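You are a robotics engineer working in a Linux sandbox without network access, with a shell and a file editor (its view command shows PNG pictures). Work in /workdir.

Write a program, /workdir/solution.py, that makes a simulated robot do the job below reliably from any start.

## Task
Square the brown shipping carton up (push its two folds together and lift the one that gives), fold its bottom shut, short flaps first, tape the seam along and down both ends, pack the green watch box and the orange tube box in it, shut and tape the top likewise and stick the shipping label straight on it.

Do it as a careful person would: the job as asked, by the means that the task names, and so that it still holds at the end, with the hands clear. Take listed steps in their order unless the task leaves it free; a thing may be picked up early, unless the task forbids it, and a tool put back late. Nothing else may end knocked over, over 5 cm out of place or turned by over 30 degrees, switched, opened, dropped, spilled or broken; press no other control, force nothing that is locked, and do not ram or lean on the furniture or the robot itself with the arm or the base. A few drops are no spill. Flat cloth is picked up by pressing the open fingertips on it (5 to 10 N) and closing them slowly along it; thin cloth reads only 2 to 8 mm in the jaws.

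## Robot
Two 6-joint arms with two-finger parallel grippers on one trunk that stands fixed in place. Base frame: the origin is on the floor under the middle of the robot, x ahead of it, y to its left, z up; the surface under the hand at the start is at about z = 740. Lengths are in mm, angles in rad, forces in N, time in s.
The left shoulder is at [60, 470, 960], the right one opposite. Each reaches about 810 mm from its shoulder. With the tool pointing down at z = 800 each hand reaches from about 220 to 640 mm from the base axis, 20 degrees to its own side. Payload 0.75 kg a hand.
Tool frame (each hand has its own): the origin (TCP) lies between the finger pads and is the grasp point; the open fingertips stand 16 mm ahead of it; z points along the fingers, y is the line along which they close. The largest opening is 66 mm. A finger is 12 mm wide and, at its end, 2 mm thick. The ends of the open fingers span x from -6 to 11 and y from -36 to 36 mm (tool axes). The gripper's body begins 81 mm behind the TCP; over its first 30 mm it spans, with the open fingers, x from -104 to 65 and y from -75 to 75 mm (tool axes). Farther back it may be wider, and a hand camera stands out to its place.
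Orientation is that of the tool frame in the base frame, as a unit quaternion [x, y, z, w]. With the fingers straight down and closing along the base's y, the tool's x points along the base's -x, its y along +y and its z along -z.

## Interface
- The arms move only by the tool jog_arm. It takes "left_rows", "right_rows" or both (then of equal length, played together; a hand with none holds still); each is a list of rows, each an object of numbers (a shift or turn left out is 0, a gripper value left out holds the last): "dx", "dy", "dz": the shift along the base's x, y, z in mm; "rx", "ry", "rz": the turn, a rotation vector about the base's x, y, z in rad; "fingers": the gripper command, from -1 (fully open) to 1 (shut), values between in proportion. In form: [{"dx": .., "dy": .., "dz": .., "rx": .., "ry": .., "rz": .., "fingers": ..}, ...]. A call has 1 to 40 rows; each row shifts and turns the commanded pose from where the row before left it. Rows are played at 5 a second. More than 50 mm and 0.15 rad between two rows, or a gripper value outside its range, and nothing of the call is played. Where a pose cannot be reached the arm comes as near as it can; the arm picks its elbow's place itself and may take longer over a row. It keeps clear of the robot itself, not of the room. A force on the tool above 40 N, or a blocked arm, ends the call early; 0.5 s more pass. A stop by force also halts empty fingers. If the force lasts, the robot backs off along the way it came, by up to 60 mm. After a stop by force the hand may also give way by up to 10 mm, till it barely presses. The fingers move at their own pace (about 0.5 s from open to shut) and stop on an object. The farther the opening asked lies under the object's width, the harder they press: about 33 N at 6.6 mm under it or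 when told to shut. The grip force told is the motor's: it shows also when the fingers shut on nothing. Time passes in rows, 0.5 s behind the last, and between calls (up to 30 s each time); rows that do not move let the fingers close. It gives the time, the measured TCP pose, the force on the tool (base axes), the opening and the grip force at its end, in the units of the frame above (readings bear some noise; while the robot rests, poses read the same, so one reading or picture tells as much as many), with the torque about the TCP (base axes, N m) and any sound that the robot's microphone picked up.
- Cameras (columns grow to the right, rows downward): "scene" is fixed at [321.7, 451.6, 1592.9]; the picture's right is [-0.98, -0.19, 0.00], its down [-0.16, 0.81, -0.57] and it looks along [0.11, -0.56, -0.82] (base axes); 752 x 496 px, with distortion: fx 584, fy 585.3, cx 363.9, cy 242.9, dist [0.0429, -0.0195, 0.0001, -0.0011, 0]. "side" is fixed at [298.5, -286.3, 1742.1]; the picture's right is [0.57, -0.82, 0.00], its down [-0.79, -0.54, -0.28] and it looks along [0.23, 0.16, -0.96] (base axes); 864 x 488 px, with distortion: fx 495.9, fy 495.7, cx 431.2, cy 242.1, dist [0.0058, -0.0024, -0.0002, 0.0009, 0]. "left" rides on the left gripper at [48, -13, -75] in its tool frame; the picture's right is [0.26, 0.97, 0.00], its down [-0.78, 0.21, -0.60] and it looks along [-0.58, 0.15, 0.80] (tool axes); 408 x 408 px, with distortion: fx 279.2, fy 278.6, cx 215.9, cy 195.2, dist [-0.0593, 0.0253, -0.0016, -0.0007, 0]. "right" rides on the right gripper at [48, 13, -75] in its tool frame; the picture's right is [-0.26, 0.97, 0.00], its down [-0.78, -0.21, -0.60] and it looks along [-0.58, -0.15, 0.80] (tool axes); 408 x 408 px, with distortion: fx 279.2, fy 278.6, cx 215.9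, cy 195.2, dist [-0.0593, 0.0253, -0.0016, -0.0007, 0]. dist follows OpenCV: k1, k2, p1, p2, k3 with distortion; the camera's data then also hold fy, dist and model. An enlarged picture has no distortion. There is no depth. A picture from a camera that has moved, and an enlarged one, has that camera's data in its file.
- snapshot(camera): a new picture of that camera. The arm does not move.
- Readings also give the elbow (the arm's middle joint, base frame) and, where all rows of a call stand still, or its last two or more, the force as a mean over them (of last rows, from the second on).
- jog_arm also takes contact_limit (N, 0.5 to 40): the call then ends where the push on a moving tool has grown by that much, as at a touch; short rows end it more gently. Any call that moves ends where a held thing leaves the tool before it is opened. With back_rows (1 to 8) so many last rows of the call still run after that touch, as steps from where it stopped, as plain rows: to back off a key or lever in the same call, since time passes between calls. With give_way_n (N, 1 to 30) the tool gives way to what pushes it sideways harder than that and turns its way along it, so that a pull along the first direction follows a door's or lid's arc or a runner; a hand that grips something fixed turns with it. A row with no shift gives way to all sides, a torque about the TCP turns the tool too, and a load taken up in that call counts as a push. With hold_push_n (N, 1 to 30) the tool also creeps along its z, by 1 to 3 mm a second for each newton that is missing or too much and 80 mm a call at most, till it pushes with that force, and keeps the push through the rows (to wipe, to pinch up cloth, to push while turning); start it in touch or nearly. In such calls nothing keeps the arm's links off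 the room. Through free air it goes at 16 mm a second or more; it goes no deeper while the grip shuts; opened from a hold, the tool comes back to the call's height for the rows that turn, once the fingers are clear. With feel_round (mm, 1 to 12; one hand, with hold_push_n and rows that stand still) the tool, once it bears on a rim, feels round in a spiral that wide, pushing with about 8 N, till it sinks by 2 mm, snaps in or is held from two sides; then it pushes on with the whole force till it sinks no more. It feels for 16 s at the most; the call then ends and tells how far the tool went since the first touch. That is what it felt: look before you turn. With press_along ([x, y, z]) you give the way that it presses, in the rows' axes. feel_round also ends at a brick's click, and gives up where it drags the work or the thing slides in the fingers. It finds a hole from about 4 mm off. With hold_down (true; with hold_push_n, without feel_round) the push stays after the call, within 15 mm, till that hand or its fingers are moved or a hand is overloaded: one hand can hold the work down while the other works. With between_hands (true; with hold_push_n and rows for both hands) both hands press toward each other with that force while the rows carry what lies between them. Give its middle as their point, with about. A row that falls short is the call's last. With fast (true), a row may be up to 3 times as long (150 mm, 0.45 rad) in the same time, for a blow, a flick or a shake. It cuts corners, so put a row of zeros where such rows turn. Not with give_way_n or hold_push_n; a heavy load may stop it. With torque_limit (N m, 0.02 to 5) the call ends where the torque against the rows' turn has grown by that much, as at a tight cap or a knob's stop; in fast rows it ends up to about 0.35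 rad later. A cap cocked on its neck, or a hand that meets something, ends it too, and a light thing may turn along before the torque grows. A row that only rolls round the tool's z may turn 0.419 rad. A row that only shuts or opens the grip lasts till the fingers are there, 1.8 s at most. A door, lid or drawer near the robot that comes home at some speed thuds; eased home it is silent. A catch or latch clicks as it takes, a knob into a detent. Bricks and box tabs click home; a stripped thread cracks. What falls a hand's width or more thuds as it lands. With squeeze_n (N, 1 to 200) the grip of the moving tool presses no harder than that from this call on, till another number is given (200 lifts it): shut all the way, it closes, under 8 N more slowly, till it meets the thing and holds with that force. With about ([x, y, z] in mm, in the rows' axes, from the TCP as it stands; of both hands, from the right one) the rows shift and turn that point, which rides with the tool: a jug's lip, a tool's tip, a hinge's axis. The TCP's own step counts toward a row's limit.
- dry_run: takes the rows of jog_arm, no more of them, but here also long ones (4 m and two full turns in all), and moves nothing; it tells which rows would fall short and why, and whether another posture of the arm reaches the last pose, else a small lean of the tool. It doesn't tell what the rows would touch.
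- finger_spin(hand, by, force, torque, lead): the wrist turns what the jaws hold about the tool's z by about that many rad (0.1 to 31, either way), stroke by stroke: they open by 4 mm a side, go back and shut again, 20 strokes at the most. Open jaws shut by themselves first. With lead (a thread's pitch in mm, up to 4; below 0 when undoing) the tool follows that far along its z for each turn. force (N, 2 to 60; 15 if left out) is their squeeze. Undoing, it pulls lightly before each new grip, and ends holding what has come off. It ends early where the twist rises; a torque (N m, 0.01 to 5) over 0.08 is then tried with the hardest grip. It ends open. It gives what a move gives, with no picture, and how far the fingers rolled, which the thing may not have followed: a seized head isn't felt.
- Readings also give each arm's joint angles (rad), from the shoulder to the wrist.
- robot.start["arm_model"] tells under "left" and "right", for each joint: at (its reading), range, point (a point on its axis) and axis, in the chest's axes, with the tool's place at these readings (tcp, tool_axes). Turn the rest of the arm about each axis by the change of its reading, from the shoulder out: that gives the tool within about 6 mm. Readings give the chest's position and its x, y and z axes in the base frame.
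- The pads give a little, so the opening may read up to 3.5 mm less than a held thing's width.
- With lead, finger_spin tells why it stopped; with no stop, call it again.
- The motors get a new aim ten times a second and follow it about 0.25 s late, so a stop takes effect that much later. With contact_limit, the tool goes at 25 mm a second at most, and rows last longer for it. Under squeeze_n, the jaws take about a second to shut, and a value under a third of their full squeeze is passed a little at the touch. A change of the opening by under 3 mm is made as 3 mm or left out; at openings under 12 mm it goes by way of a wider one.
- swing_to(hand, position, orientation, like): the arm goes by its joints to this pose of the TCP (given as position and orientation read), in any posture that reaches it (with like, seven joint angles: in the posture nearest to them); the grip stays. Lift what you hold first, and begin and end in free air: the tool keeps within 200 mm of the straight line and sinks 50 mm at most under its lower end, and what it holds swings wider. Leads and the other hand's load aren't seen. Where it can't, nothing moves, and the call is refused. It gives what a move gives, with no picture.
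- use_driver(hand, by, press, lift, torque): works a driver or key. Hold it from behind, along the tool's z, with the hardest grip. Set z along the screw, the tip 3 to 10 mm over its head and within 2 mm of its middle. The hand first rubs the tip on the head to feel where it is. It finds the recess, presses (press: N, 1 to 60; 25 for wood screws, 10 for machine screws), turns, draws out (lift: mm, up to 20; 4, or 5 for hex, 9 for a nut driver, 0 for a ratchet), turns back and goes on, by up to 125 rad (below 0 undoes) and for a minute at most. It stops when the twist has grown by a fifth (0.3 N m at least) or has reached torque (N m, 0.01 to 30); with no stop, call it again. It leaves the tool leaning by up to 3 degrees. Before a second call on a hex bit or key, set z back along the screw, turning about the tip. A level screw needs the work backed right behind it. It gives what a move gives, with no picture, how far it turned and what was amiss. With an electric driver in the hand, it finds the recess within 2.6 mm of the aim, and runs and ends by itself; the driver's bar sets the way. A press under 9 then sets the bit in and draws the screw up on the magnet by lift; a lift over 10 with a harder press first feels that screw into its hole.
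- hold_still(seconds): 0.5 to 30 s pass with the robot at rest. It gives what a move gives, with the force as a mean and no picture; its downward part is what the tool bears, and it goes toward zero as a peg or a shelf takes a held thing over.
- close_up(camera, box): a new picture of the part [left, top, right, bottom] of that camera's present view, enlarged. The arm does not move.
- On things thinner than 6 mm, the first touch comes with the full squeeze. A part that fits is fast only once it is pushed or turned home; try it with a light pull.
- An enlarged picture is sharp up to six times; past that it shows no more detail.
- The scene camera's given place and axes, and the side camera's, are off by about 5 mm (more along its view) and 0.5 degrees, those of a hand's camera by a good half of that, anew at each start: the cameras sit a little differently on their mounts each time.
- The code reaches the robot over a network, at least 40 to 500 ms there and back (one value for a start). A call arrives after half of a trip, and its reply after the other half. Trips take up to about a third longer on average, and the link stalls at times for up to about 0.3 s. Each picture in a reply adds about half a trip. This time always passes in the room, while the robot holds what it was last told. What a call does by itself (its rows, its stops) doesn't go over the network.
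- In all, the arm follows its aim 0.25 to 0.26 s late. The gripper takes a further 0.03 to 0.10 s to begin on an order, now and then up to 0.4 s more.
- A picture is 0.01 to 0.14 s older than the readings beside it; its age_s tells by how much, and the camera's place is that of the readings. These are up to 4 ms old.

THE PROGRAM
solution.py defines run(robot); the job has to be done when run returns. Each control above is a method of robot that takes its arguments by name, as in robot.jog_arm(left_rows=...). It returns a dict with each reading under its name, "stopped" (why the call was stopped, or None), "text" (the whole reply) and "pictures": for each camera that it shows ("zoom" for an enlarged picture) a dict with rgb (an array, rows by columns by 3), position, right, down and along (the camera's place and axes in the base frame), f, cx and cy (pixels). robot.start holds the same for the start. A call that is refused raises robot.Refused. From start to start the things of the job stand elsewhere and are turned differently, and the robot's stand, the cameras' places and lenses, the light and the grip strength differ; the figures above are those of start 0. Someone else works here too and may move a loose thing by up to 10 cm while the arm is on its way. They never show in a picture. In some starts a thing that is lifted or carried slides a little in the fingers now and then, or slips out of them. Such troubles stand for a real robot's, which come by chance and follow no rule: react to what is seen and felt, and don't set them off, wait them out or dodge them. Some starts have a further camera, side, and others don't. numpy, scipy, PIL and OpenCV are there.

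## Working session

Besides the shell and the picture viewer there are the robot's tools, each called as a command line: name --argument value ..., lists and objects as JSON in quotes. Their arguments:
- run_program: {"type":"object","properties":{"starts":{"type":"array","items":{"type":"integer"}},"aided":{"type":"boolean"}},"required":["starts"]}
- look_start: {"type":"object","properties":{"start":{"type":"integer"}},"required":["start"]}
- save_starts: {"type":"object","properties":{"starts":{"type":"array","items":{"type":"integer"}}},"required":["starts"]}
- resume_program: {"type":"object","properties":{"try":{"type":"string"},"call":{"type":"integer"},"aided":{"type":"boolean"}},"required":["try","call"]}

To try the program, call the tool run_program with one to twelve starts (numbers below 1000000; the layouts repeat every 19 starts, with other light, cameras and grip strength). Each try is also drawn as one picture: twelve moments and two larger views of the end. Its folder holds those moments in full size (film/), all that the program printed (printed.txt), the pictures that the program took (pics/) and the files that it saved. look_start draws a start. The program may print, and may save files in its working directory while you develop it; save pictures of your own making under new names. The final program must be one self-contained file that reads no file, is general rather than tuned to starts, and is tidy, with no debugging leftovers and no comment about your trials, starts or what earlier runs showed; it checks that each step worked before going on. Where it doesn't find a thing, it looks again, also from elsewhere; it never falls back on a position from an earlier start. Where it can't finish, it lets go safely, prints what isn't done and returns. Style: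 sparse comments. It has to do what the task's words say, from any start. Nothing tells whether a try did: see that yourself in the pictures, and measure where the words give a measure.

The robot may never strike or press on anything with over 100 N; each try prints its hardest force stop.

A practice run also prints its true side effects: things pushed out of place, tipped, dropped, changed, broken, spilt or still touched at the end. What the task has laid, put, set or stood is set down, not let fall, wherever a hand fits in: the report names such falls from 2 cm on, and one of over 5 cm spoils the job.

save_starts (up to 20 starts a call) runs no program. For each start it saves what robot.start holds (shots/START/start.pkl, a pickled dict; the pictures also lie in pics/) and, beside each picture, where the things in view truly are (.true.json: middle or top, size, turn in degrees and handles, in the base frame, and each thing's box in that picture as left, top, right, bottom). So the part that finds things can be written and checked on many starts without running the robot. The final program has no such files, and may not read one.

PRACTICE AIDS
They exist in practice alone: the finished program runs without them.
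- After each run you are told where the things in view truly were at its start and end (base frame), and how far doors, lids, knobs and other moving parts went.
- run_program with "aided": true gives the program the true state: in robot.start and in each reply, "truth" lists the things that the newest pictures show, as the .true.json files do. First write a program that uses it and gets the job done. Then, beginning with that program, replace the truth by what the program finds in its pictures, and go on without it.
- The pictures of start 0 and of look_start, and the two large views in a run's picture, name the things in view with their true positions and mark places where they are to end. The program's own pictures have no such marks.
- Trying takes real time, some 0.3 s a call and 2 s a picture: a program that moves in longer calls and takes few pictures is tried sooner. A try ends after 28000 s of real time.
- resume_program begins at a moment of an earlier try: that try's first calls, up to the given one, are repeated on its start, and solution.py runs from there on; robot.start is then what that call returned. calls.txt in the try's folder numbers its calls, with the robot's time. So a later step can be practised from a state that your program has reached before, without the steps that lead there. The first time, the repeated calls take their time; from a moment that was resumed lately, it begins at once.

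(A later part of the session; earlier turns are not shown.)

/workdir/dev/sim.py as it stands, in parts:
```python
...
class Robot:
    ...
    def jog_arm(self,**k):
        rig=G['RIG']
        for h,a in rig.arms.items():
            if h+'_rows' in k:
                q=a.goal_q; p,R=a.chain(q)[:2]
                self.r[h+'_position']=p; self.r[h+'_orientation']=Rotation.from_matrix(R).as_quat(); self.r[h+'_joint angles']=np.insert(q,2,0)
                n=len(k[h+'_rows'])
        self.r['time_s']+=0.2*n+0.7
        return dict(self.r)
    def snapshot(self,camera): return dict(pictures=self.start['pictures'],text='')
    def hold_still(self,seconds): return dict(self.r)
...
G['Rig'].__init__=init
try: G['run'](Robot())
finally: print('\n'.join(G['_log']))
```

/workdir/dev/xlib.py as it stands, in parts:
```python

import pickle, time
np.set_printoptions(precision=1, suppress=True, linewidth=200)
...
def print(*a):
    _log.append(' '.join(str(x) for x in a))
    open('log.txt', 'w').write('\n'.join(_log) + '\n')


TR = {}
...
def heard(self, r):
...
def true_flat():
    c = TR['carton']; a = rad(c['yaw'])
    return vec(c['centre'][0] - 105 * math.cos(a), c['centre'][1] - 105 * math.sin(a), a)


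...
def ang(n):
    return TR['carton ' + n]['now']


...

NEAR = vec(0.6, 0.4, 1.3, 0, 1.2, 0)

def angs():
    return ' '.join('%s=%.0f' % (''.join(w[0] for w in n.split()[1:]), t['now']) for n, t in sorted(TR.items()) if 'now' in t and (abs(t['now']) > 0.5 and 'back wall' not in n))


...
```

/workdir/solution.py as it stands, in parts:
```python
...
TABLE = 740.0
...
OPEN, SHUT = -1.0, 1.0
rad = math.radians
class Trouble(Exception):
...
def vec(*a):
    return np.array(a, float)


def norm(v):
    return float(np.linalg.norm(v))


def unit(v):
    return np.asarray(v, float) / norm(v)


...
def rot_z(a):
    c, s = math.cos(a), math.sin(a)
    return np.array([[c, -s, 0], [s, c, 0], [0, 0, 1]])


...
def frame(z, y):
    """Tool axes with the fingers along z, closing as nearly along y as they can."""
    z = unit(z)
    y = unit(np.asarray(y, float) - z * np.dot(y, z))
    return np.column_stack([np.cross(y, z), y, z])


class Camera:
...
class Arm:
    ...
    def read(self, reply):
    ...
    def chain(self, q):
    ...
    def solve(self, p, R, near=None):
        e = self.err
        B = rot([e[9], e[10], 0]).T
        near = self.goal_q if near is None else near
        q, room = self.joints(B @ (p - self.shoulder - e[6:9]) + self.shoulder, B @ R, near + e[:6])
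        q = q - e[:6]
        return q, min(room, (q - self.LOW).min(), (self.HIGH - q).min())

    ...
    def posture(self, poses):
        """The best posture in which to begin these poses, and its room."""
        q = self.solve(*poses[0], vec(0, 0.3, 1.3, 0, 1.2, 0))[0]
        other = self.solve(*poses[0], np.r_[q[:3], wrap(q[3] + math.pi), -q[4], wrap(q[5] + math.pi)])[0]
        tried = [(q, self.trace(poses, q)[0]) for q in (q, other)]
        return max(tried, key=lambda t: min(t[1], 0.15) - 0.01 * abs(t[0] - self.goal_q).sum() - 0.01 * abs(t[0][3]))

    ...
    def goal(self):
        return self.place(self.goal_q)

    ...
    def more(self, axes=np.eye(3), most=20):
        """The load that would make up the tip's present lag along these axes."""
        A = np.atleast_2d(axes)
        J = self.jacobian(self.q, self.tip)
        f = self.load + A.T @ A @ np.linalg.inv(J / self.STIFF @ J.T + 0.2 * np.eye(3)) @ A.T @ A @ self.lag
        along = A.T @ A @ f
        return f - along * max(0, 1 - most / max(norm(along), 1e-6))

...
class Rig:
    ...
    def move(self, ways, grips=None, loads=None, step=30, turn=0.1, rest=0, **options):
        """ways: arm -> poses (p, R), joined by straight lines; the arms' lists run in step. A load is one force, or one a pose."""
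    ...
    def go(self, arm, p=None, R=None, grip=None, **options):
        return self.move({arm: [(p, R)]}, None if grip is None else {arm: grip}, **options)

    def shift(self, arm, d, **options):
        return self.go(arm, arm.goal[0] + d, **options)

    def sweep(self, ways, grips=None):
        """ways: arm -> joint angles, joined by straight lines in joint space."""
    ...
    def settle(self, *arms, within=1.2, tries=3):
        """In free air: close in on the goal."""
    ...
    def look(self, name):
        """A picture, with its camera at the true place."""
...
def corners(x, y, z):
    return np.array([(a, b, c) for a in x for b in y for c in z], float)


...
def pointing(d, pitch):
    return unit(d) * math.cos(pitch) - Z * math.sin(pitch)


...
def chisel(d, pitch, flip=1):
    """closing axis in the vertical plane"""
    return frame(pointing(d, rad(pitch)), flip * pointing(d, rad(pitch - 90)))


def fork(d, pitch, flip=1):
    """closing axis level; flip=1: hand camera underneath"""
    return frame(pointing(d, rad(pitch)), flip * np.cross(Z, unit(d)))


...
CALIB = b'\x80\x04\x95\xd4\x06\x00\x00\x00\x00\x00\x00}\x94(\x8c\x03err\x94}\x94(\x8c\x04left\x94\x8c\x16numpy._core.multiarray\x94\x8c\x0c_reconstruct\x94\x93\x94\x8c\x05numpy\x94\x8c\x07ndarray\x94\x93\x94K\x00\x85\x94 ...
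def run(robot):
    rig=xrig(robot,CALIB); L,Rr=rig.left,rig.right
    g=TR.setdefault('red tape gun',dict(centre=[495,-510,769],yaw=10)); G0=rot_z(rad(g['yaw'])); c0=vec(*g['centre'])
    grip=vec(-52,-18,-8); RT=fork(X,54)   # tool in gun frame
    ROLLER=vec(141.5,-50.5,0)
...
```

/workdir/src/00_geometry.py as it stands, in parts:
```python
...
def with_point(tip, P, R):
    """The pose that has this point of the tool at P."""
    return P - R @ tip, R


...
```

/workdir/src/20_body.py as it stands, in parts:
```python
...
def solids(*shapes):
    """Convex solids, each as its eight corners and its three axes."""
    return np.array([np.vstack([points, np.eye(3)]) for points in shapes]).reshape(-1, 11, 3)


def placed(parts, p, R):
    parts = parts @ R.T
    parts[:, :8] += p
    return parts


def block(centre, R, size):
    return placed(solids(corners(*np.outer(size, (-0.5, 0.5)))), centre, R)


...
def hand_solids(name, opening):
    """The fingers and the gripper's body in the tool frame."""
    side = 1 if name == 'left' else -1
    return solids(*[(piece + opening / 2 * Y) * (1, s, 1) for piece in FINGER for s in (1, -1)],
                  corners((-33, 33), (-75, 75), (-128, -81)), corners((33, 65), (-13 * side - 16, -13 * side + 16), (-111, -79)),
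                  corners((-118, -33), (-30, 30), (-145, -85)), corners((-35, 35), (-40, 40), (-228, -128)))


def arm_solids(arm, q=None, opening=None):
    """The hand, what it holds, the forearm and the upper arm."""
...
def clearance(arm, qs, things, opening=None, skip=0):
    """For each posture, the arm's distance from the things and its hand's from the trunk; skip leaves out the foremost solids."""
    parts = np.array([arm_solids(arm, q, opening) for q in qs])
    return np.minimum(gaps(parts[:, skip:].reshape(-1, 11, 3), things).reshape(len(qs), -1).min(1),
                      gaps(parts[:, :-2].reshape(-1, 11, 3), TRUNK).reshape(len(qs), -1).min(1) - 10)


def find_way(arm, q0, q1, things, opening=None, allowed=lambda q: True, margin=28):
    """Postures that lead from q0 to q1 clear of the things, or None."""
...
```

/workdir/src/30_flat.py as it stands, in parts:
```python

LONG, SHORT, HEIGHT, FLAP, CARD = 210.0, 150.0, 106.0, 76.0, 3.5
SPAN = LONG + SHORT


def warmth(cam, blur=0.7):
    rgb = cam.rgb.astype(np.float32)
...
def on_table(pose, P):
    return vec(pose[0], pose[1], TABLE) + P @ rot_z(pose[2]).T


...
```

View /workdir/v/a.png

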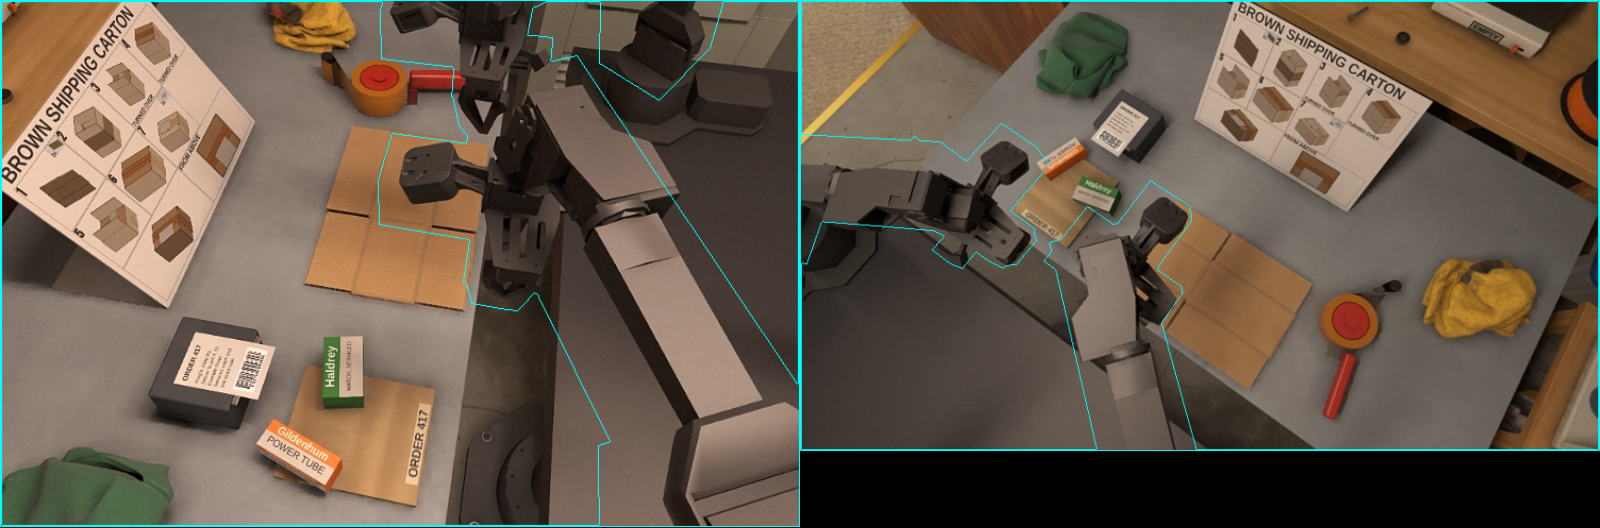

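```bash
cd /workdir && cat > src/25_things.py <<'E'


LONG, SHORT, HEIGHT, FLAP, CARD = 210.0, 150.0, 106.0, 76.0, 3.5
SPAN = LONG + SHORT
FAR, LEFT, NEAR, RIGHT = range(4)


class Carton:
    """The opened carton. Its frame lies in the middle of the upper rim, x along the seam. Flap angles: 0 straight, 90 shut."""

    def __init__(self, p, R, skew=0.0, upper=(0, 0, 0, 0), lower=(0, 0, 0, 0)):
        self.p, self.R, self.skew = np.array(p, float), R, skew
        self.upper, self.lower = np.array(upper, float), np.array(lower, float)

    def but(self, **changes):
        return Carton(**{**self.__dict__, **changes})

    def at(self, *P):
        return self.p + self.R @ vec(*P)

    def heading(self, degrees):
        return self.R @ rot_z(rad(degrees))[:, 0]

    def hinge(self, side):
        """The middle of a wall's upper crease, its direction, the wall's outward normal and half its length."""
        across = self.heading(90 - self.skew)
        arms = [self.R[:, 0] * LONG / 2, across * SHORT / 2, -self.R[:, 0] * LONG / 2, -across * SHORT / 2]
        along = unit(arms[(side + 1) % 4])
        return self.p + arms[side] - self.R[:, 2] * 4 * (side % 2 == 0), along, np.cross(along, self.R[:, 2]), norm(arms[(side + 1) % 4])

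    def on_flap(self, side, angle, r, aside=0.0, off=CARD):
        """The point r from the crease and off from the inner face, and the flap's outward normal."""
        p, along, out, _ = self.hinge(side)
        c, s = math.cos(rad(angle)), math.sin(rad(angle))
        normal = c * out + s * self.R[:, 2]
        return p + r * (c * self.R[:, 2] - s * out) + aside * along + off * normal, normal

    def panels(self):
        """Solids for the four walls, the upper flaps and the lower flaps."""
        walls, flaps, up = [], [[], []], self.R[:, 2]
        for side in range(4):
            p, along, out, half = self.hinge(side)
            tall = HEIGHT - 8 * (side % 2 == 0)
            walls.append(block(p + (CARD * out - tall * up) / 2, frame(up, out), (2 * half, CARD, tall)))
            for end, angle, crease, way in ((0, self.upper[side], p, up), (1, self.lower[side], p - tall * up, -up)):
                c, s = math.cos(rad(angle)), math.sin(rad(angle))
                d, normal = c * way - s * out, c * out + s * way
                flaps[end].append(block(crease + (FLAP * d + CARD * normal) / 2, frame(d, normal), (2 * half - 7, CARD, FLAP)))
        return np.concatenate(walls + flaps[0] + flaps[1])


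# The tape gun in its own frame: lying on its side, x from the handle to the roller, z up.
ROLLER, ROLLER_RADIUS = vec(141.5, -50.5, 0), 12.0
GUN = solids(corners((-153, -27), (-30, -6), (-18, 18)), corners((-20, 90), (-47, 63), (-29, 29)), corners((90, 153), (-62, -20), (-29, 27)))
E
python3 - <<'E'
p='/workdir/src/30_flat.py'; s=open(p).read()
s=s.replace("LONG, SHORT, HEIGHT, FLAP, CARD = 210.0, 150.0, 106.0, 76.0, 3.5\nSPAN = LONG + SHORT\n\n\n","")
open(p,'w').write(s)
p='/workdir/dev/xlib.py'; s=open(p).read()
s=s.replace("NEAR = vec(0.6","QNEAR = vec(0.6")
open(p,'w').write(s)
E
cat > src/50_hands.py <<'E'


TIP = vec(0, 0, 16)


class Hands:
    """Moves that keep clear of the known things."""

    def __init__(self, robot):
        self.rig = Rig(robot)
        self.left, self.right = self.rig.left, self.rig.right
        self.things = {}
        self.carton = None

    def around(self, arm, without=(), extra=()):
        parts = [solids()] + [s for name, s in self.things.items() if name not in without] + list(extra)
        if self.carton and 'carton' not in without:
            parts.append(self.carton.panels())
        if 'arm' not in without:
            parts.append(arm_solids(self.left if arm is self.right else self.right))
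        return np.concatenate(parts)

    def rate(self, arm, way, things, opening=None, skip=0, enough=20):
        """How much room a way leaves, in mm or the like, and the posture to begin it in."""
        q, room = arm.posture(way)
        if room < 0:
            return -100 + room, q
        qs = [q]
        for pose in way[1:]:
            qs.append(arm.solve(*pose, qs[-1])[0])
        return min(enough, 150 * room, clearance(arm, qs, things, opening, skip).min()), q

    def choose(self, arm, way_for, options, things, least=2, **how):
        """The earliest option whose way leaves ample room, else the roomiest: the option, its way and its posture."""
        best = None
        for i, option in enumerate(options):
            way = way_for(*option)
            room, q = self.rate(arm, way, things(*option) if callable(things) else things, **how)
            if best is None or room - 0.02 * i > best[0]:
                best = room - 0.02 * i, option, way, q
            if room >= how.get('enough', 20):
                break
        self.chosen(arm, way_for, best)
        if best[0] < least:
            raise Trouble('the %s hand has no room' % arm.name)
        return best[1:]

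    def chosen(self, arm, way_for, best):
        pass

    def travel(self, arm, q, grip=None, without=(), allowed=lambda q: True):
        opening = arm.opening if grip is None else max(arm.opening, 33 * (1 - grip))
        way = find_way(arm, arm.goal_q, q, self.around(arm, without), opening, allowed)
        if way is None:
            raise Trouble('no free way for the %s hand' % arm.name)
        why = self.rig.sweep({arm: way}, None if grip is None else {arm: grip})
        if why or abs(arm.q - q).max() > 0.2:
            raise Trouble('the %s hand was held up (%s)' % (arm.name, why))

    def park(self, arm, grip=None):
        side = 1 if arm is self.left else -1
        self.travel(arm, arm.solve(vec(300, 400 * side, 1080), fork(X, 90), vec(0, 0, 1.5, 0, 1.5, 0))[0], grip)
E
cat > src/60_square.py <<'E'


PINCH_AT, PINCH_DEPTH = 205.0, 40.0


class Squaring(Hands):
    def raise_flap(self):
        """The left hand holds the flat carton down while the right levers the upper long flap up."""
        rig, left, right, pose = self.rig, self.left, self.right, self.flat
        ex, ey = rot_z(pose[2])[:, :2].T
        left.tip, right.tip = vec(6, 0, 16), vec(0, -33, 16)

        def W(*P):
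            return on_table(pose, vec(*P))

        def hold(pitch, turn):
            return [with_point(left.tip, W(85, -20, z), fork(rot_z(turn) @ ex, pitch)) for z in (60, 10)]

        def lever(pitch):
            return [with_point(right.tip, W(228, y, z), chisel(ey, pitch)) for y, z in ((-138, 60), (-138, 4.5), (-50, 75))]

        _, held, q = self.choose(left, hold, [(p, t) for t in (0.2, 0.4, 0) for p in (46, 52)], self.around(left, ('flat', 'arm')), opening=66, skip=FINGERS)
        self.travel(left, q, OPEN)
        _, way, q = self.choose(right, lever, [(48,), (52,)], self.around(right, ('flat', 'table')), opening=66, skip=FINGERS)
        self.travel(right, q, OPEN)
        R = way[0][1]
        rig.move({left: [(held[1][0] + 10 * Z, None)], right: [way[1]]})
        rig.settle(left, right)
        rig.move({left: [held[1]], right: [with_point(right.tip, W(228, -137, 4.5), R)]}, loads={left: -22 * Z})
        rig.move({right: [with_point(right.tip, W(228, -123, 4.5), R)]}, step=5)
        for a in (6, 14, 24, 36, 48, 60, 72, 84, 90):
            c, s = math.cos(rad(a)), math.sin(rad(a))
            edge, n = W(228, -53 - FLAP * c, 8.7 + FLAP * s), ey * s + Z * c
            push = min(9, max(right.more(n) @ n, min(1, a / 22) * 6)) * n
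            steady = left.more([X, Y], 10) - (push - right.load) * (0.5, 0.5, 0)
            rig.move({right: [with_point(right.tip, edge + R[:, 2] * (8 + a / 12), R)], left: [(None, None)]}, loads={right: push, left: steady}, step=6)
        rig.move({right: [with_point(right.tip, W(228, y, z), R) for y, z in ((-90, 58), (-130, 75))], left: [(None, None)]},
                 loads={right: 0 * Z, left: -15 * Z}, step=12)
        rig.move({left: [(left.pose[0] + 4 * Z, None), held[0], (held[0][0] + 70 * Z - 70 * ex, None)]}, loads={left: 0 * Z})

    def pinch_flap(self):
        rig, right = self.rig, self.right
        pose, angle = self.see_raised_flap()
        R = chisel(rot_z(pose[2])[:, 1], max(42, angle))
        right.tip = np.zeros(3)
        c, s = math.cos(rad(angle)), math.sin(rad(angle))
        before, at = (on_table(pose, vec(PINCH_AT, -53 - r * c, 10.5 + r * s)) for r in (105, PINCH_DEPTH))
        rig.go(right, before, R, grip=-0.2)
        rig.settle(right)
        rig.go(right, at, step=10)
        rig.go(right, grip=SHUT, rest=4)
        if right.opening < 1:
            raise Trouble('the flap was missed')
        self.spring = angle

    def pinched(self, pose, angle, skew):
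        """The carton as it hangs from its right long flap, bent outward by angle."""
        model = Carton(np.zeros(3), np.eye(3), skew, (0, 0, 0, -angle))
        p, R = self.pinch_pose(model, angle)
        turn = pose[1] @ R.T
        return model.but(p=pose[0] - turn @ p, R=turn)

    def pinch_pose(self, carton, angle):
        P, normal = carton.on_flap(RIGHT, -angle, PINCH_DEPTH, SHORT + LONG / 2 - PINCH_AT, CARD / 2)
        return P, frame(carton.on_flap(RIGHT, -angle, 0, 0, 0)[0] - carton.on_flap(RIGHT, -angle, 1, 0, 0)[0], normal)

    def open_walls(self):
        """The carton hangs from its flap; the left hand pushes the short wall round and past square."""
        rig, left, right = self.rig, self.left, self.right
        self.things.pop('flat', None)
        aloft = vec(370, -110, 1040), chisel(X, self.spring)
        rig.move({right: [(right.goal[0] + 70 * Z, None), aloft]}, step=20)
        rig.settle(right)
        hanging = self.pinched(right.pose, self.spring - 14, 0)
        ex, ey, ez = hanging.R.T
        fold = hanging.at(LONG / 2, -SHORT / 2, -18)
        self.carton = self.pinched(right.pose, self.spring - 14, 60)
        left.tip = TIP
        bend = 155

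        def at(angle, off=0.0, turn=0.0, flip=1):
            c, s = math.cos(rad(angle)), math.sin(rad(angle))
            normal = s * ex - c * ey
            return with_point(TIP, fold + 85 * (c * ex + s * ey) + (7 + off) * normal, fork(rot_z(turn) @ -Y, 58 - 0.44 * angle, flip)), normal

        def push(turn, flip):
            return [at(20, 50, turn, flip)[0]] + [at(a, 0, turn, flip)[0] for a in (20, 55, 90, 125, bend)]

        option, _, q = self.choose(left, push, [(t, f) for f in (1, -1) for t in (0, 0.25, -0.2)], self.around(left, ('carton',)), opening=0)
        self.travel(left, q, SHUT)
        angles = np.linspace(20, bend, 10)
        rig.move({left: [at(a, 0, *option)[0] for a in angles]}, loads={left: [-at(a)[1] * (1 + a / 50) for a in angles]}, step=12, rest=2)
        self.note('bent')
        rig.move({left: [at(a, 0, *option)[0] for a in (130, 105, 80)] + [at(75, 60, *option)[0]]}, loads={left: 0 * Z}, step=15)
        self.note('released')
        self.carton = self.pinched(right.pose, self.spring - 14, 0)
        self.park(left)

    def stand_up(self):
        rig, right = self.rig, self.right
        x, y, yaw = self.place
        self.carton = None
        standing = Carton(vec(x, y, TABLE + FLAP + HEIGHT), rot_z(yaw), 0, (0, 0, 0, -self.spring))
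        p, R = self.pinch_pose(standing, self.spring + 16)
        rig.move({right: [(p + 90 * Z, R)]}, step=25, turn=0.12)
        rig.settle(right)
        self.note('upright')
        rig.move({right: [(p + 15 * Z, R), (p, R), self.pinch_pose(standing, self.spring)]}, step=10, turn=0.05)
        self.note('down')
        rig.go(right, grip=-0.2, rest=3)
        rig.shift(right, -75 * right.goal[1][:, 2], step=20)
        self.carton = standing
E
cat > src/65_shut.py <<'E'


class Shutting(Hands):
    def fold_short_flaps(self):
        """Each hand folds one; then the right hand's two fingers hold both."""
        rig, left, right, box = self.rig, self.left, self.right, self.carton
        left.tip, right.tip = TIP, TIP
        long_flaps = box.panels()[[5, 7]]

        def arc(side, last):
            return np.linspace(box.upper[side], last, 7)

        def near(heading, pitch, flip, y):
            R = chisel(box.heading(heading), pitch, flip)
            return [with_point(TIP, box.on_flap(NEAR, a, 50, -y, CARD + off)[0], R)
                    for a, off in [(box.upper[NEAR], 25)] + [(a, 1) for a in arc(NEAR, 102)]]

        def far(lean, flip, y):
            R = frame(pointing(box.R[:, 1], 90 - lean), flip * box.R[:, 0])
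            tip = vec(0, 34 * flip, 16)
            points = [box.on_flap(FAR, box.upper[FAR], r, y, CARD + 12)[0] for r in (100, 58)]
            points += [box.on_flap(FAR, a, 58, y, CARD + 1)[0] for a in arc(FAR, 90)] + [box.at(34, y, -2)]
            return [with_point(tip, P, R) for P in points]

        option, folding, q = self.choose(right, far, [(l, f, y) for l in (12, 20, 4, 28) for y in (-30, -22) for f in (1, -1)],
                                         self.around(right, ('carton', 'arm'), [long_flaps]), opening=66)
        right.tip = vec(0, 34 * option[1], 16)
        holder = placed(hand_solids('right', 66), *folding[-1])
        _, pressing, ql = self.choose(left, near, [(h, p, f, y) for p in (45, 52) for y in (15, 5) for h in (-15, 0, -30) for f in (1, -1)],
                                      self.around(left, ('carton', 'arm'), [long_flaps, holder]), opening=0)
        self.travel(right, q, OPEN)
        self.travel(left, ql, SHUT)
        rig.move({right: [folding[1]]}, step=15)
        rig.settle(left, right)
        self.note('ready')
        loads = {arm: [-box.on_flap(side, a, 0)[1] * 2.5 * min(1, a / 60) for a in arc(side, 90)] for arm, side in ((left, NEAR), (right, FAR))}
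        rig.move({left: pressing[1:], right: folding[2:-1]}, loads=loads, step=8)
        self.note('folded')
        rig.move({right: folding[-1:]}, step=5, rest=1)
        box.upper[[FAR, NEAR]] = 90
        self.note('slid')
        rig.move({left: [(left.goal[0] + 25 * Z - 50 * left.goal[1][:, 2], None)], right: [(None, None)]}, loads={left: 0 * Z, right: -5 * Z}, step=12)
        self.note('held')

    def fold_long_flaps(self):
        rig, left, right, box = self.rig, self.left, self.right, self.carton

        def arc(side):
            return np.linspace(box.upper[side], 90, 8)

        def first(x, heading, pitch, flip):
            R = chisel(box.heading(heading), pitch, flip)
            points = [box.on_flap(LEFT, box.upper[LEFT], 50, -x, CARD + 25)[0]] + [box.on_flap(LEFT, a, 50, -x, CARD + 1)[0] for a in arc(LEFT)]
            return [with_point(TIP, P, R) for P in points]

        _, way, q = self.choose(left, first, [(x, h, p, f) for p in (40, 48) for x in (-60, -75) for h in (-75, -60, -90) for f in (1, -1)],
                                self.around(left, ('carton',)), opening=0)
        self.travel(left, q)
        rig.settle(left)
        rig.move({left: way[1:]}, loads={left: [-box.on_flap(LEFT, a, 0)[1] * (1 + max(0, a) / 15) for a in arc(LEFT)]}, step=8)
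        rig.move({left: [(None, None)]}, loads={left: -12 * Z}, rest=2)
        box.upper[LEFT] = 90
        self.note('left flap')
        rig.move({right: [(right.goal[0] + 30 * Z, None), (right.goal[0] - 110 * right.goal[1][:, 2], None)]}, loads={right: 0 * Z}, step=15)
        self.note('right off')

        def second(x, heading, pitch, flip):
            R = frame(pointing(box.heading(heading), pitch), flip * box.R[:, 1])
            tip = vec(0, -24 * flip, 16)
            points = [box.on_flap(RIGHT, box.upper[RIGHT], r, x, CARD + 14)[0] for r in (100, 52)]
            return [with_point(tip, P, R) for P in points + [box.on_flap(RIGHT, a, 52, x, CARD + 1)[0] for a in arc(RIGHT)]]

        option, way, q = self.choose(right, second, [(x, h, p, f) for x in (50, 70) for h, p in ((0, 90), (180, 80), (0, 78), (0, 66)) for f in (1, -1)],
                                     self.around(right, ('carton',)), opening=46)
        right.tip = vec(0, -24 * option[3], 16)
        self.travel(right, q, -0.4)
        rig.move({right: way[1:2]}, step=15)
        rig.move({right: way[2:]}, loads={right: [-box.on_flap(RIGHT, a, 0)[1] * (2 + max(0, a) / 25) for a in arc(RIGHT)]}, step=8)
        rig.move({right: [(None, None)]}, loads={right: -11 * Z}, rest=2)
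        box.upper[RIGHT] = 90
        self.note('right flap')
        rig.move({left: [(left.goal[0] + 20 * Z, None)]}, loads={left: 0 * Z}, step=8)

    def hold_seam(self):
        rig, left, right, box = self.rig, self.left, self.right, self.carton

        def palm(heading, flip):
            R = chisel(box.heading(heading), 35, flip)
            return [with_point(TIP, box.at(-72, -16, CARD + 2 + up), R) for up in (20, 0)]

        _, way, q = self.choose(left, palm, [(h, f) for h in (-80, -65, -90) for f in (1, -1)], self.around(left, ('carton',)), opening=0)
        self.travel(left, q)
        rig.settle(left)
        rig.move({left: way[1:]}, step=6)
        rig.move({left: [(None, None)]}, loads={left: -14 * Z}, rest=2)
        rig.move({right: [(right.goal[0] + 20 * Z, None), (right.goal[0] + 80 * Z, None)]}, loads={right: 0 * Z}, step=12)
        self.note('seam held')
E
cat > dev/xjob.py <<'E'


class Counting:
    def __init__(self, robot, n=0):
        self.robot, self.n, self.start, self.Refused = robot, n, robot.start, robot.Refused

    def __getattr__(self, name):
        f = getattr(self.robot, name)
        def call(**k):
            self.n += 1
            return f(**k)
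        return call


def tblock(t, grow=0):
    return block(vec(*t['centre']), rot_z(rad(t['yaw'])), vec(*t['size']) + grow)


class Truthful:
    def note(self, tag=''):
        c = self.true_carton(False)
        loc = (lambda a: (a.point - c.p) @ c.R) if c else (lambda a: a.point)
        print('%-10s t=%.0f' % (tag, self.rig.last['time_s']), 'L', loc(self.left), self.left.force, 'R', loc(self.right), self.right.force, 'op %.1f' % self.right.opening,
              *((c.p, 'yaw %.0f tilt %.0f skew %.0f' % (np.degrees(np.arctan2(c.R[1, 0], c.R[0, 0])), np.degrees(np.arccos(c.R[2, 2])), c.skew), np.round(c.upper).astype(int), np.round(c.lower).astype(int)) if c else (angs(),)))
        if tag in getattr(self, 'shots', ()):
            self.rig.look('scene')

    def chosen(self, arm, way_for, best):
        print('  choose', arm.name, way_for.__name__, 'room %.1f' % best[0], best[1], best[3])

    def true_carton(self, look=True):
        if look:
            for n in self.rig.fixed: self.rig.look(n)
        if SIM: return self.carton
        t = lambda n, k: vec(*TR['carton ' + n][k])
        try:
            f, b = vec(*TR['carton']['centre']), t('back wall', 'centre')
            down = unit(t('left wall', 'axis')); ex = unit(t('left wall', 'pivot') - t('back wall', 'pivot'))
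        except KeyError:
            return None
        a = lambda n: TR.get('carton ' + n + ' flap', {}).get('now', np.nan)
        bottom, top = ([a(w + ' ' + e) for w in ('left', 'front', 'right', 'back')] for e in ('bottom', 'top'))
        if abs(down[2]) < 0.7: return None
        R = frame(down, np.cross(down, ex)); skew = 90 - ang('left wall')
        if down[2] < 0:
            R = R * (-1, 1, -1); skew = -skew
            bottom, top = [[v[2], v[1], v[0], v[3]] for v in (top, bottom)]
        return Carton((f + b) / 2 + 53 * R[:, 2], R, skew, bottom, top)

    def see_things(self):
        for n in self.rig.fixed: self.rig.look(n)
        TR.setdefault('red tape gun', dict(centre=[495, -510, 769], yaw=10, size=[307, 125, 58]))
        self.things = {'table': solids(corners((285, 1100), (-900, 900), (300, TABLE))), 'leaflet': solids(corners((760, 960), (-370, 30), (740, 1010))),
                       'feeder': block(vec(630, 140, 777), np.eye(3), (122, 122, 78)), 'board': tblock(TR['order board']),
                       'green': tblock(TR['green watch box']), 'orange': tblock(TR['orange tube box'])}
        self.see_gun()
        self.flat = true_flat()
        self.place = 405, -85, 0.0

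    def see_gun(self):
        g = TR['red tape gun']; self.gun = vec(*g['centre']), rot_z(rad(g['yaw']))
        self.things['gun'] = placed(GUN, *self.gun)
        return self.gun

    def see_raised_flap(self):
        self.rig.look('scene')
        return true_flat(), (44 if SIM else -ang('back bottom flap'))

    def see_carton(self):
        c = self.true_carton()
        c.upper = np.where(np.isnan(c.upper), self.carton.upper, c.upper); c.lower = np.where(np.isnan(c.lower), self.carton.lower, c.lower)
        self.carton = c.but(R=rot_z(math.atan2(c.R[1, 0], c.R[0, 0])))
        self.note('seen')

    def drag0(self):
        rig, Rr = self.rig, self.right
        W = lambda *p: on_table(self.flat, vec(*p)); Rr.tip = TIP
        RD = fork(rot_z(self.flat[2])[:, 1], 90); pd = lambda *p: with_point(TIP, W(*p), RD)
        self.travel(Rr, Rr.solve(*pd(170, 0, 120), QNEAR)[0], OPEN)
        rig.move({Rr: [pd(170, 0, 20)]}); rig.settle(Rr)
        rig.move({Rr: [pd(170, 0, 12)]}, loads={Rr: -8 * Z})
        rig.move({Rr: [pd(160, 42, 12)]}, step=8)
        p, R = Rr.pose; rig.move({Rr: [(p + 5 * Z, R)]}, loads={Rr: 0 * Z}, step=2); rig.move({Rr: [pd(200, 0, 150)]})
        self.flat = true_flat() + (vec(36, 8, 0) if SIM else 0)


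SIM = False


def xrun(robot, cls, stages, state=None, calib=None):
    """Runs the stages, with a checkpoint after each."""
    robot = Counting(robot)
    job = cls(robot); rig = job.rig
    rig.heard(robot.start)
    done = []
    if calib:
        d = pickle.loads(calib)
        for h, a in rig.arms.items():
            a.err, a.mount = d['err'][h], d['mount'][h]
        rig.fixed_err = d['fixed_err']
    if state:
        d = pickle.loads(zlib.decompress(state))
        robot.n, done = d['n'], d['done']
        for k, v in d['TR'].items(): TR.setdefault(k, v)
        for h, a in rig.arms.items():
            a.__dict__.update(d['arms'][h]); a.read(robot.start) if not SIM else None
        rig.fixed_err = d['fixed_err']; rig.fixed = {}
        for n, c in d['fixed'].items():
            cam = Camera.__new__(Camera); cam.__dict__.update(c); cam.rgb = np.zeros(c['shape'], np.uint8); rig.fixed[n] = cam
        for k, v in d['job'].items():
            setattr(job, k, Carton(**v[1]) if isinstance(v, tuple) and len(v) == 2 and isinstance(v[0], str) and v[0] == 'Carton' else v)
        if SIM:
            for a in rig.arms.values(): robot.robot.sync(a)
    for i, name in enumerate(stages):
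        if i < len(done): continue
        print('==', i, name, 't=%.0f' % rig.last['time_s'], 'calls', robot.n)
        try:
            eval('job.' + name + ('' if name.endswith(')') else '()'))
        except Trouble as e:
            print('TROUBLE', e); job.note('trouble')
            if SIM: raise
            return job
        done.append(name)
        plain = {k: ('Carton', v.__dict__) if isinstance(v, Carton) else v for k, v in job.__dict__.items() if k not in ('rig', 'left', 'right', 'shots')}
        d = dict(n=robot.n, done=done, TR=TR, arms={h: a.__dict__ for h, a in rig.arms.items()}, fixed_err=rig.fixed_err, job=plain,
                 fixed={n: dict(c.__dict__, rgb=None, shape=c.rgb.shape) for n, c in rig.fixed.items()})
        open('ck%02d.pkl' % i, 'wb').write(zlib.compress(pickle.dumps(d)))
    return job
E
sed -i 's/^import pickle, time/import pickle, time, zlib/' dev/xlib.py
cat > dev/mk.sh <<'E'
#!/bin/bash
# mk.sh [start with stored calibration | -] [run stage]   (embeds the checkpoint after that stage)
cd /workdir; cat src/[0-8]*.py dev/xlib.py dev/xjob.py > solution.py
python3 - "$@" >> solution.py <<'P'
import sys,glob,pickle,zlib
a=sys.argv[1:]
print('CALIB =', repr(open('/workdir/v/calib%s.pkl'%a[0],'rb').read()) if a and a[0]!='-' else None)
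if len(a)>2:
    d=sorted(glob.glob('/workdir/runs/%s*'%a[1]))[-1]; b=open(d+'/ck%02d.pkl'%int(a[2]),'rb').read()
    print('STATE =',repr(b)); s=pickle.loads(zlib.decompress(b)); sys.stderr.write('resume %s call %d after %s\n'%(d.split('/')[-1],s['n'],s['done'][-1]))
else: print('STATE = None')
P
cat dev/exp.py >> solution.py; python3 -m py_compile solution.py
E
python3 - <<'E'
p='/workdir/dev/sim.py'; s=open(p).read()
s=s.replace("    def snapshot(","""    def sync(self,a):
        h=a.name; q=a.goal_q; p,R=a.chain(q)[:2]
        self.r[h+'_position']=p; self.r[h+'_orientation']=Rotation.from_matrix(R).as_quat(); self.r[h+'_joint angles']=np.insert(q,2,0); self.r[h+'_opening']=a.opening
    def snapshot(""")
s=s.replace("                n=len(k[h+'_rows'])","                n=len(k[h+'_rows'])\n                f=k[h+'_rows'][-1].get('fingers')\n                if f is not None: self.r[h+'_opening']=max(2.2,33*(1-f))")
s=s.replace("try: G['run']","G['SIM']=True\ntry: G['run']")
open(p,'w').write(s)
E
cat > dev/exp.py <<'E'
class Job(Truthful, Squaring, Shutting):
    shots = ('bent', 'released', 'upright', 'folded', 'held', 'left flap', 'right flap', 'seam held')


def run(robot):
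    xrun(robot, Job, ['see_things', 'drag0', 'raise_flap', 'pinch_flap', 'open_walls', 'stand_up', 'see_carton', 'fold_short_flaps', 'fold_long_flaps', 'hold_seam'], STATE, CALIB)
E
dev/mk.sh 0 && python3 dev/sim.py 0 2>&1 | cut -c1-150 | grep -vE '^[a-z ]{10} t='
```

```text
== 0 see_things t=0 calls 0
== 1 drag0 t=0 calls 2
== 2 raise_flap t=9 calls 8
  choose left hold room 14.1 (46, 0.4) [ 0.9  1.   0.9  0.4  0.5 -0.5]
  choose right lever room 20.0 (48,) [ 1.   0.2  2.5  1.6 -0.6  0.7]
== 3 pinch_flap t=38 calls 24
== 4 open_walls t=43 calls 28
  choose left push room 20.0 (0, 1) [ 0.7  0.4  1.3  0.6  1.1 -1.1]
== 5 stand_up t=63 calls 35
TROUBLE the right hand cannot reach [ 401. -142. 1036.]
Traceback (most recent call last):
  File "/workdir/dev/sim.py", line 35, in <module>
    try: G['run'](Robot())
         ~~~~~~~~^^^^^^^^^
  File "solution.py", line 1271, in run
    xrun(robot, Job, ['see_things', 'drag0', 'raise_flap', 'pinch_flap', 'open_walls', 'stand_up', 'see_carton', 'fold_short_flaps', 'fold_long_flaps'
    ~~~~^^^^^^^^^^^^^^^^^^^^^^^^^^^^^^^^^^^^^^^^^^^^^^^^^^^^^^^^^^^^^^^^^^^^^^^^^^^^^^^^^^^^^^^^^^^^^^^^^^^^^^^^^^^^^^^^^^^^^^^^^^^^^^^^^^^^^^^^^^^^^^
  File "solution.py", line 1253, in xrun
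    eval('job.' + name + ('' if name.endswith(')') else '()'))
    ~~~~^^^^^^^^^^^^^^^^^^^^^^^^^^^^^^^^^^^^^^^^^^^^^^^^^^^^^^
  File "<string>", line 1, in <module>
  File "solution.py", line 900, in stand_up
    rig.move({right: [(p + 90 * Z, R)]}, step=25, turn=0.12)
    ~~~~~~~~^^^^^^^^^^^^^^^^^^^^^^^^^^^^^^^^^^^^^^^^^^^^^^^^
  File "solution.py", line 336, in move
    raise Trouble('the %s hand cannot reach %s' % (arm.name, np.round(p + t * d)))
sol.Trouble: the right hand cannot reach [ 401. -142. 1036.]
```

```bash
cd /workdir && ls && ls src dev && wc -l src/* dev/*.py
```

```text
__pycache__
dev
pics
runs
shots
solution.py
src
start0
v
dev:
base.py
cal1.py
cal2.py
cal3.py
dry1.py
exp.py
exp_025.py
exp_lib.py
jl
k1.py
lag1.py
lag2.py
lag3.py
lag4.py
lag5.py
lag6.py
lg
mk.sh
mont.py
off.py
off2.py
sim.py
top.py
xjob.py
xlib.py

src:
00_geometry.py
10_motion.py
20_body.py
25_things.py
30_flat.py
50_hands.py
60_square.py
65_shut.py
  118 src/00_geometry.py
  280 src/10_motion.py
  128 src/20_body.py
   54 src/25_things.py
  153 src/30_flat.py
   62 src/50_hands.py
  112 src/60_square.py
   97 src/65_shut.py
  105 dev/base.py
   70 dev/cal1.py
   37 dev/cal2.py
   33 dev/cal3.py
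   17 dev/dry1.py
    6 dev/exp.py
   52 dev/exp_025.py
  125 dev/exp_lib.py
   12 dev/k1.py
   19 dev/lag1.py
    8 dev/lag2.py
   31 dev/lag3.py
   33 dev/lag4.py
   26 dev/lag5.py
   24 dev/lag6.py
   21 dev/mont.py
   32 dev/off.py
   41 dev/off2.py
   36 dev/sim.py
   18 dev/top.py
  128 dev/xjob.py
  131 dev/xlib.py
 2009 total
```

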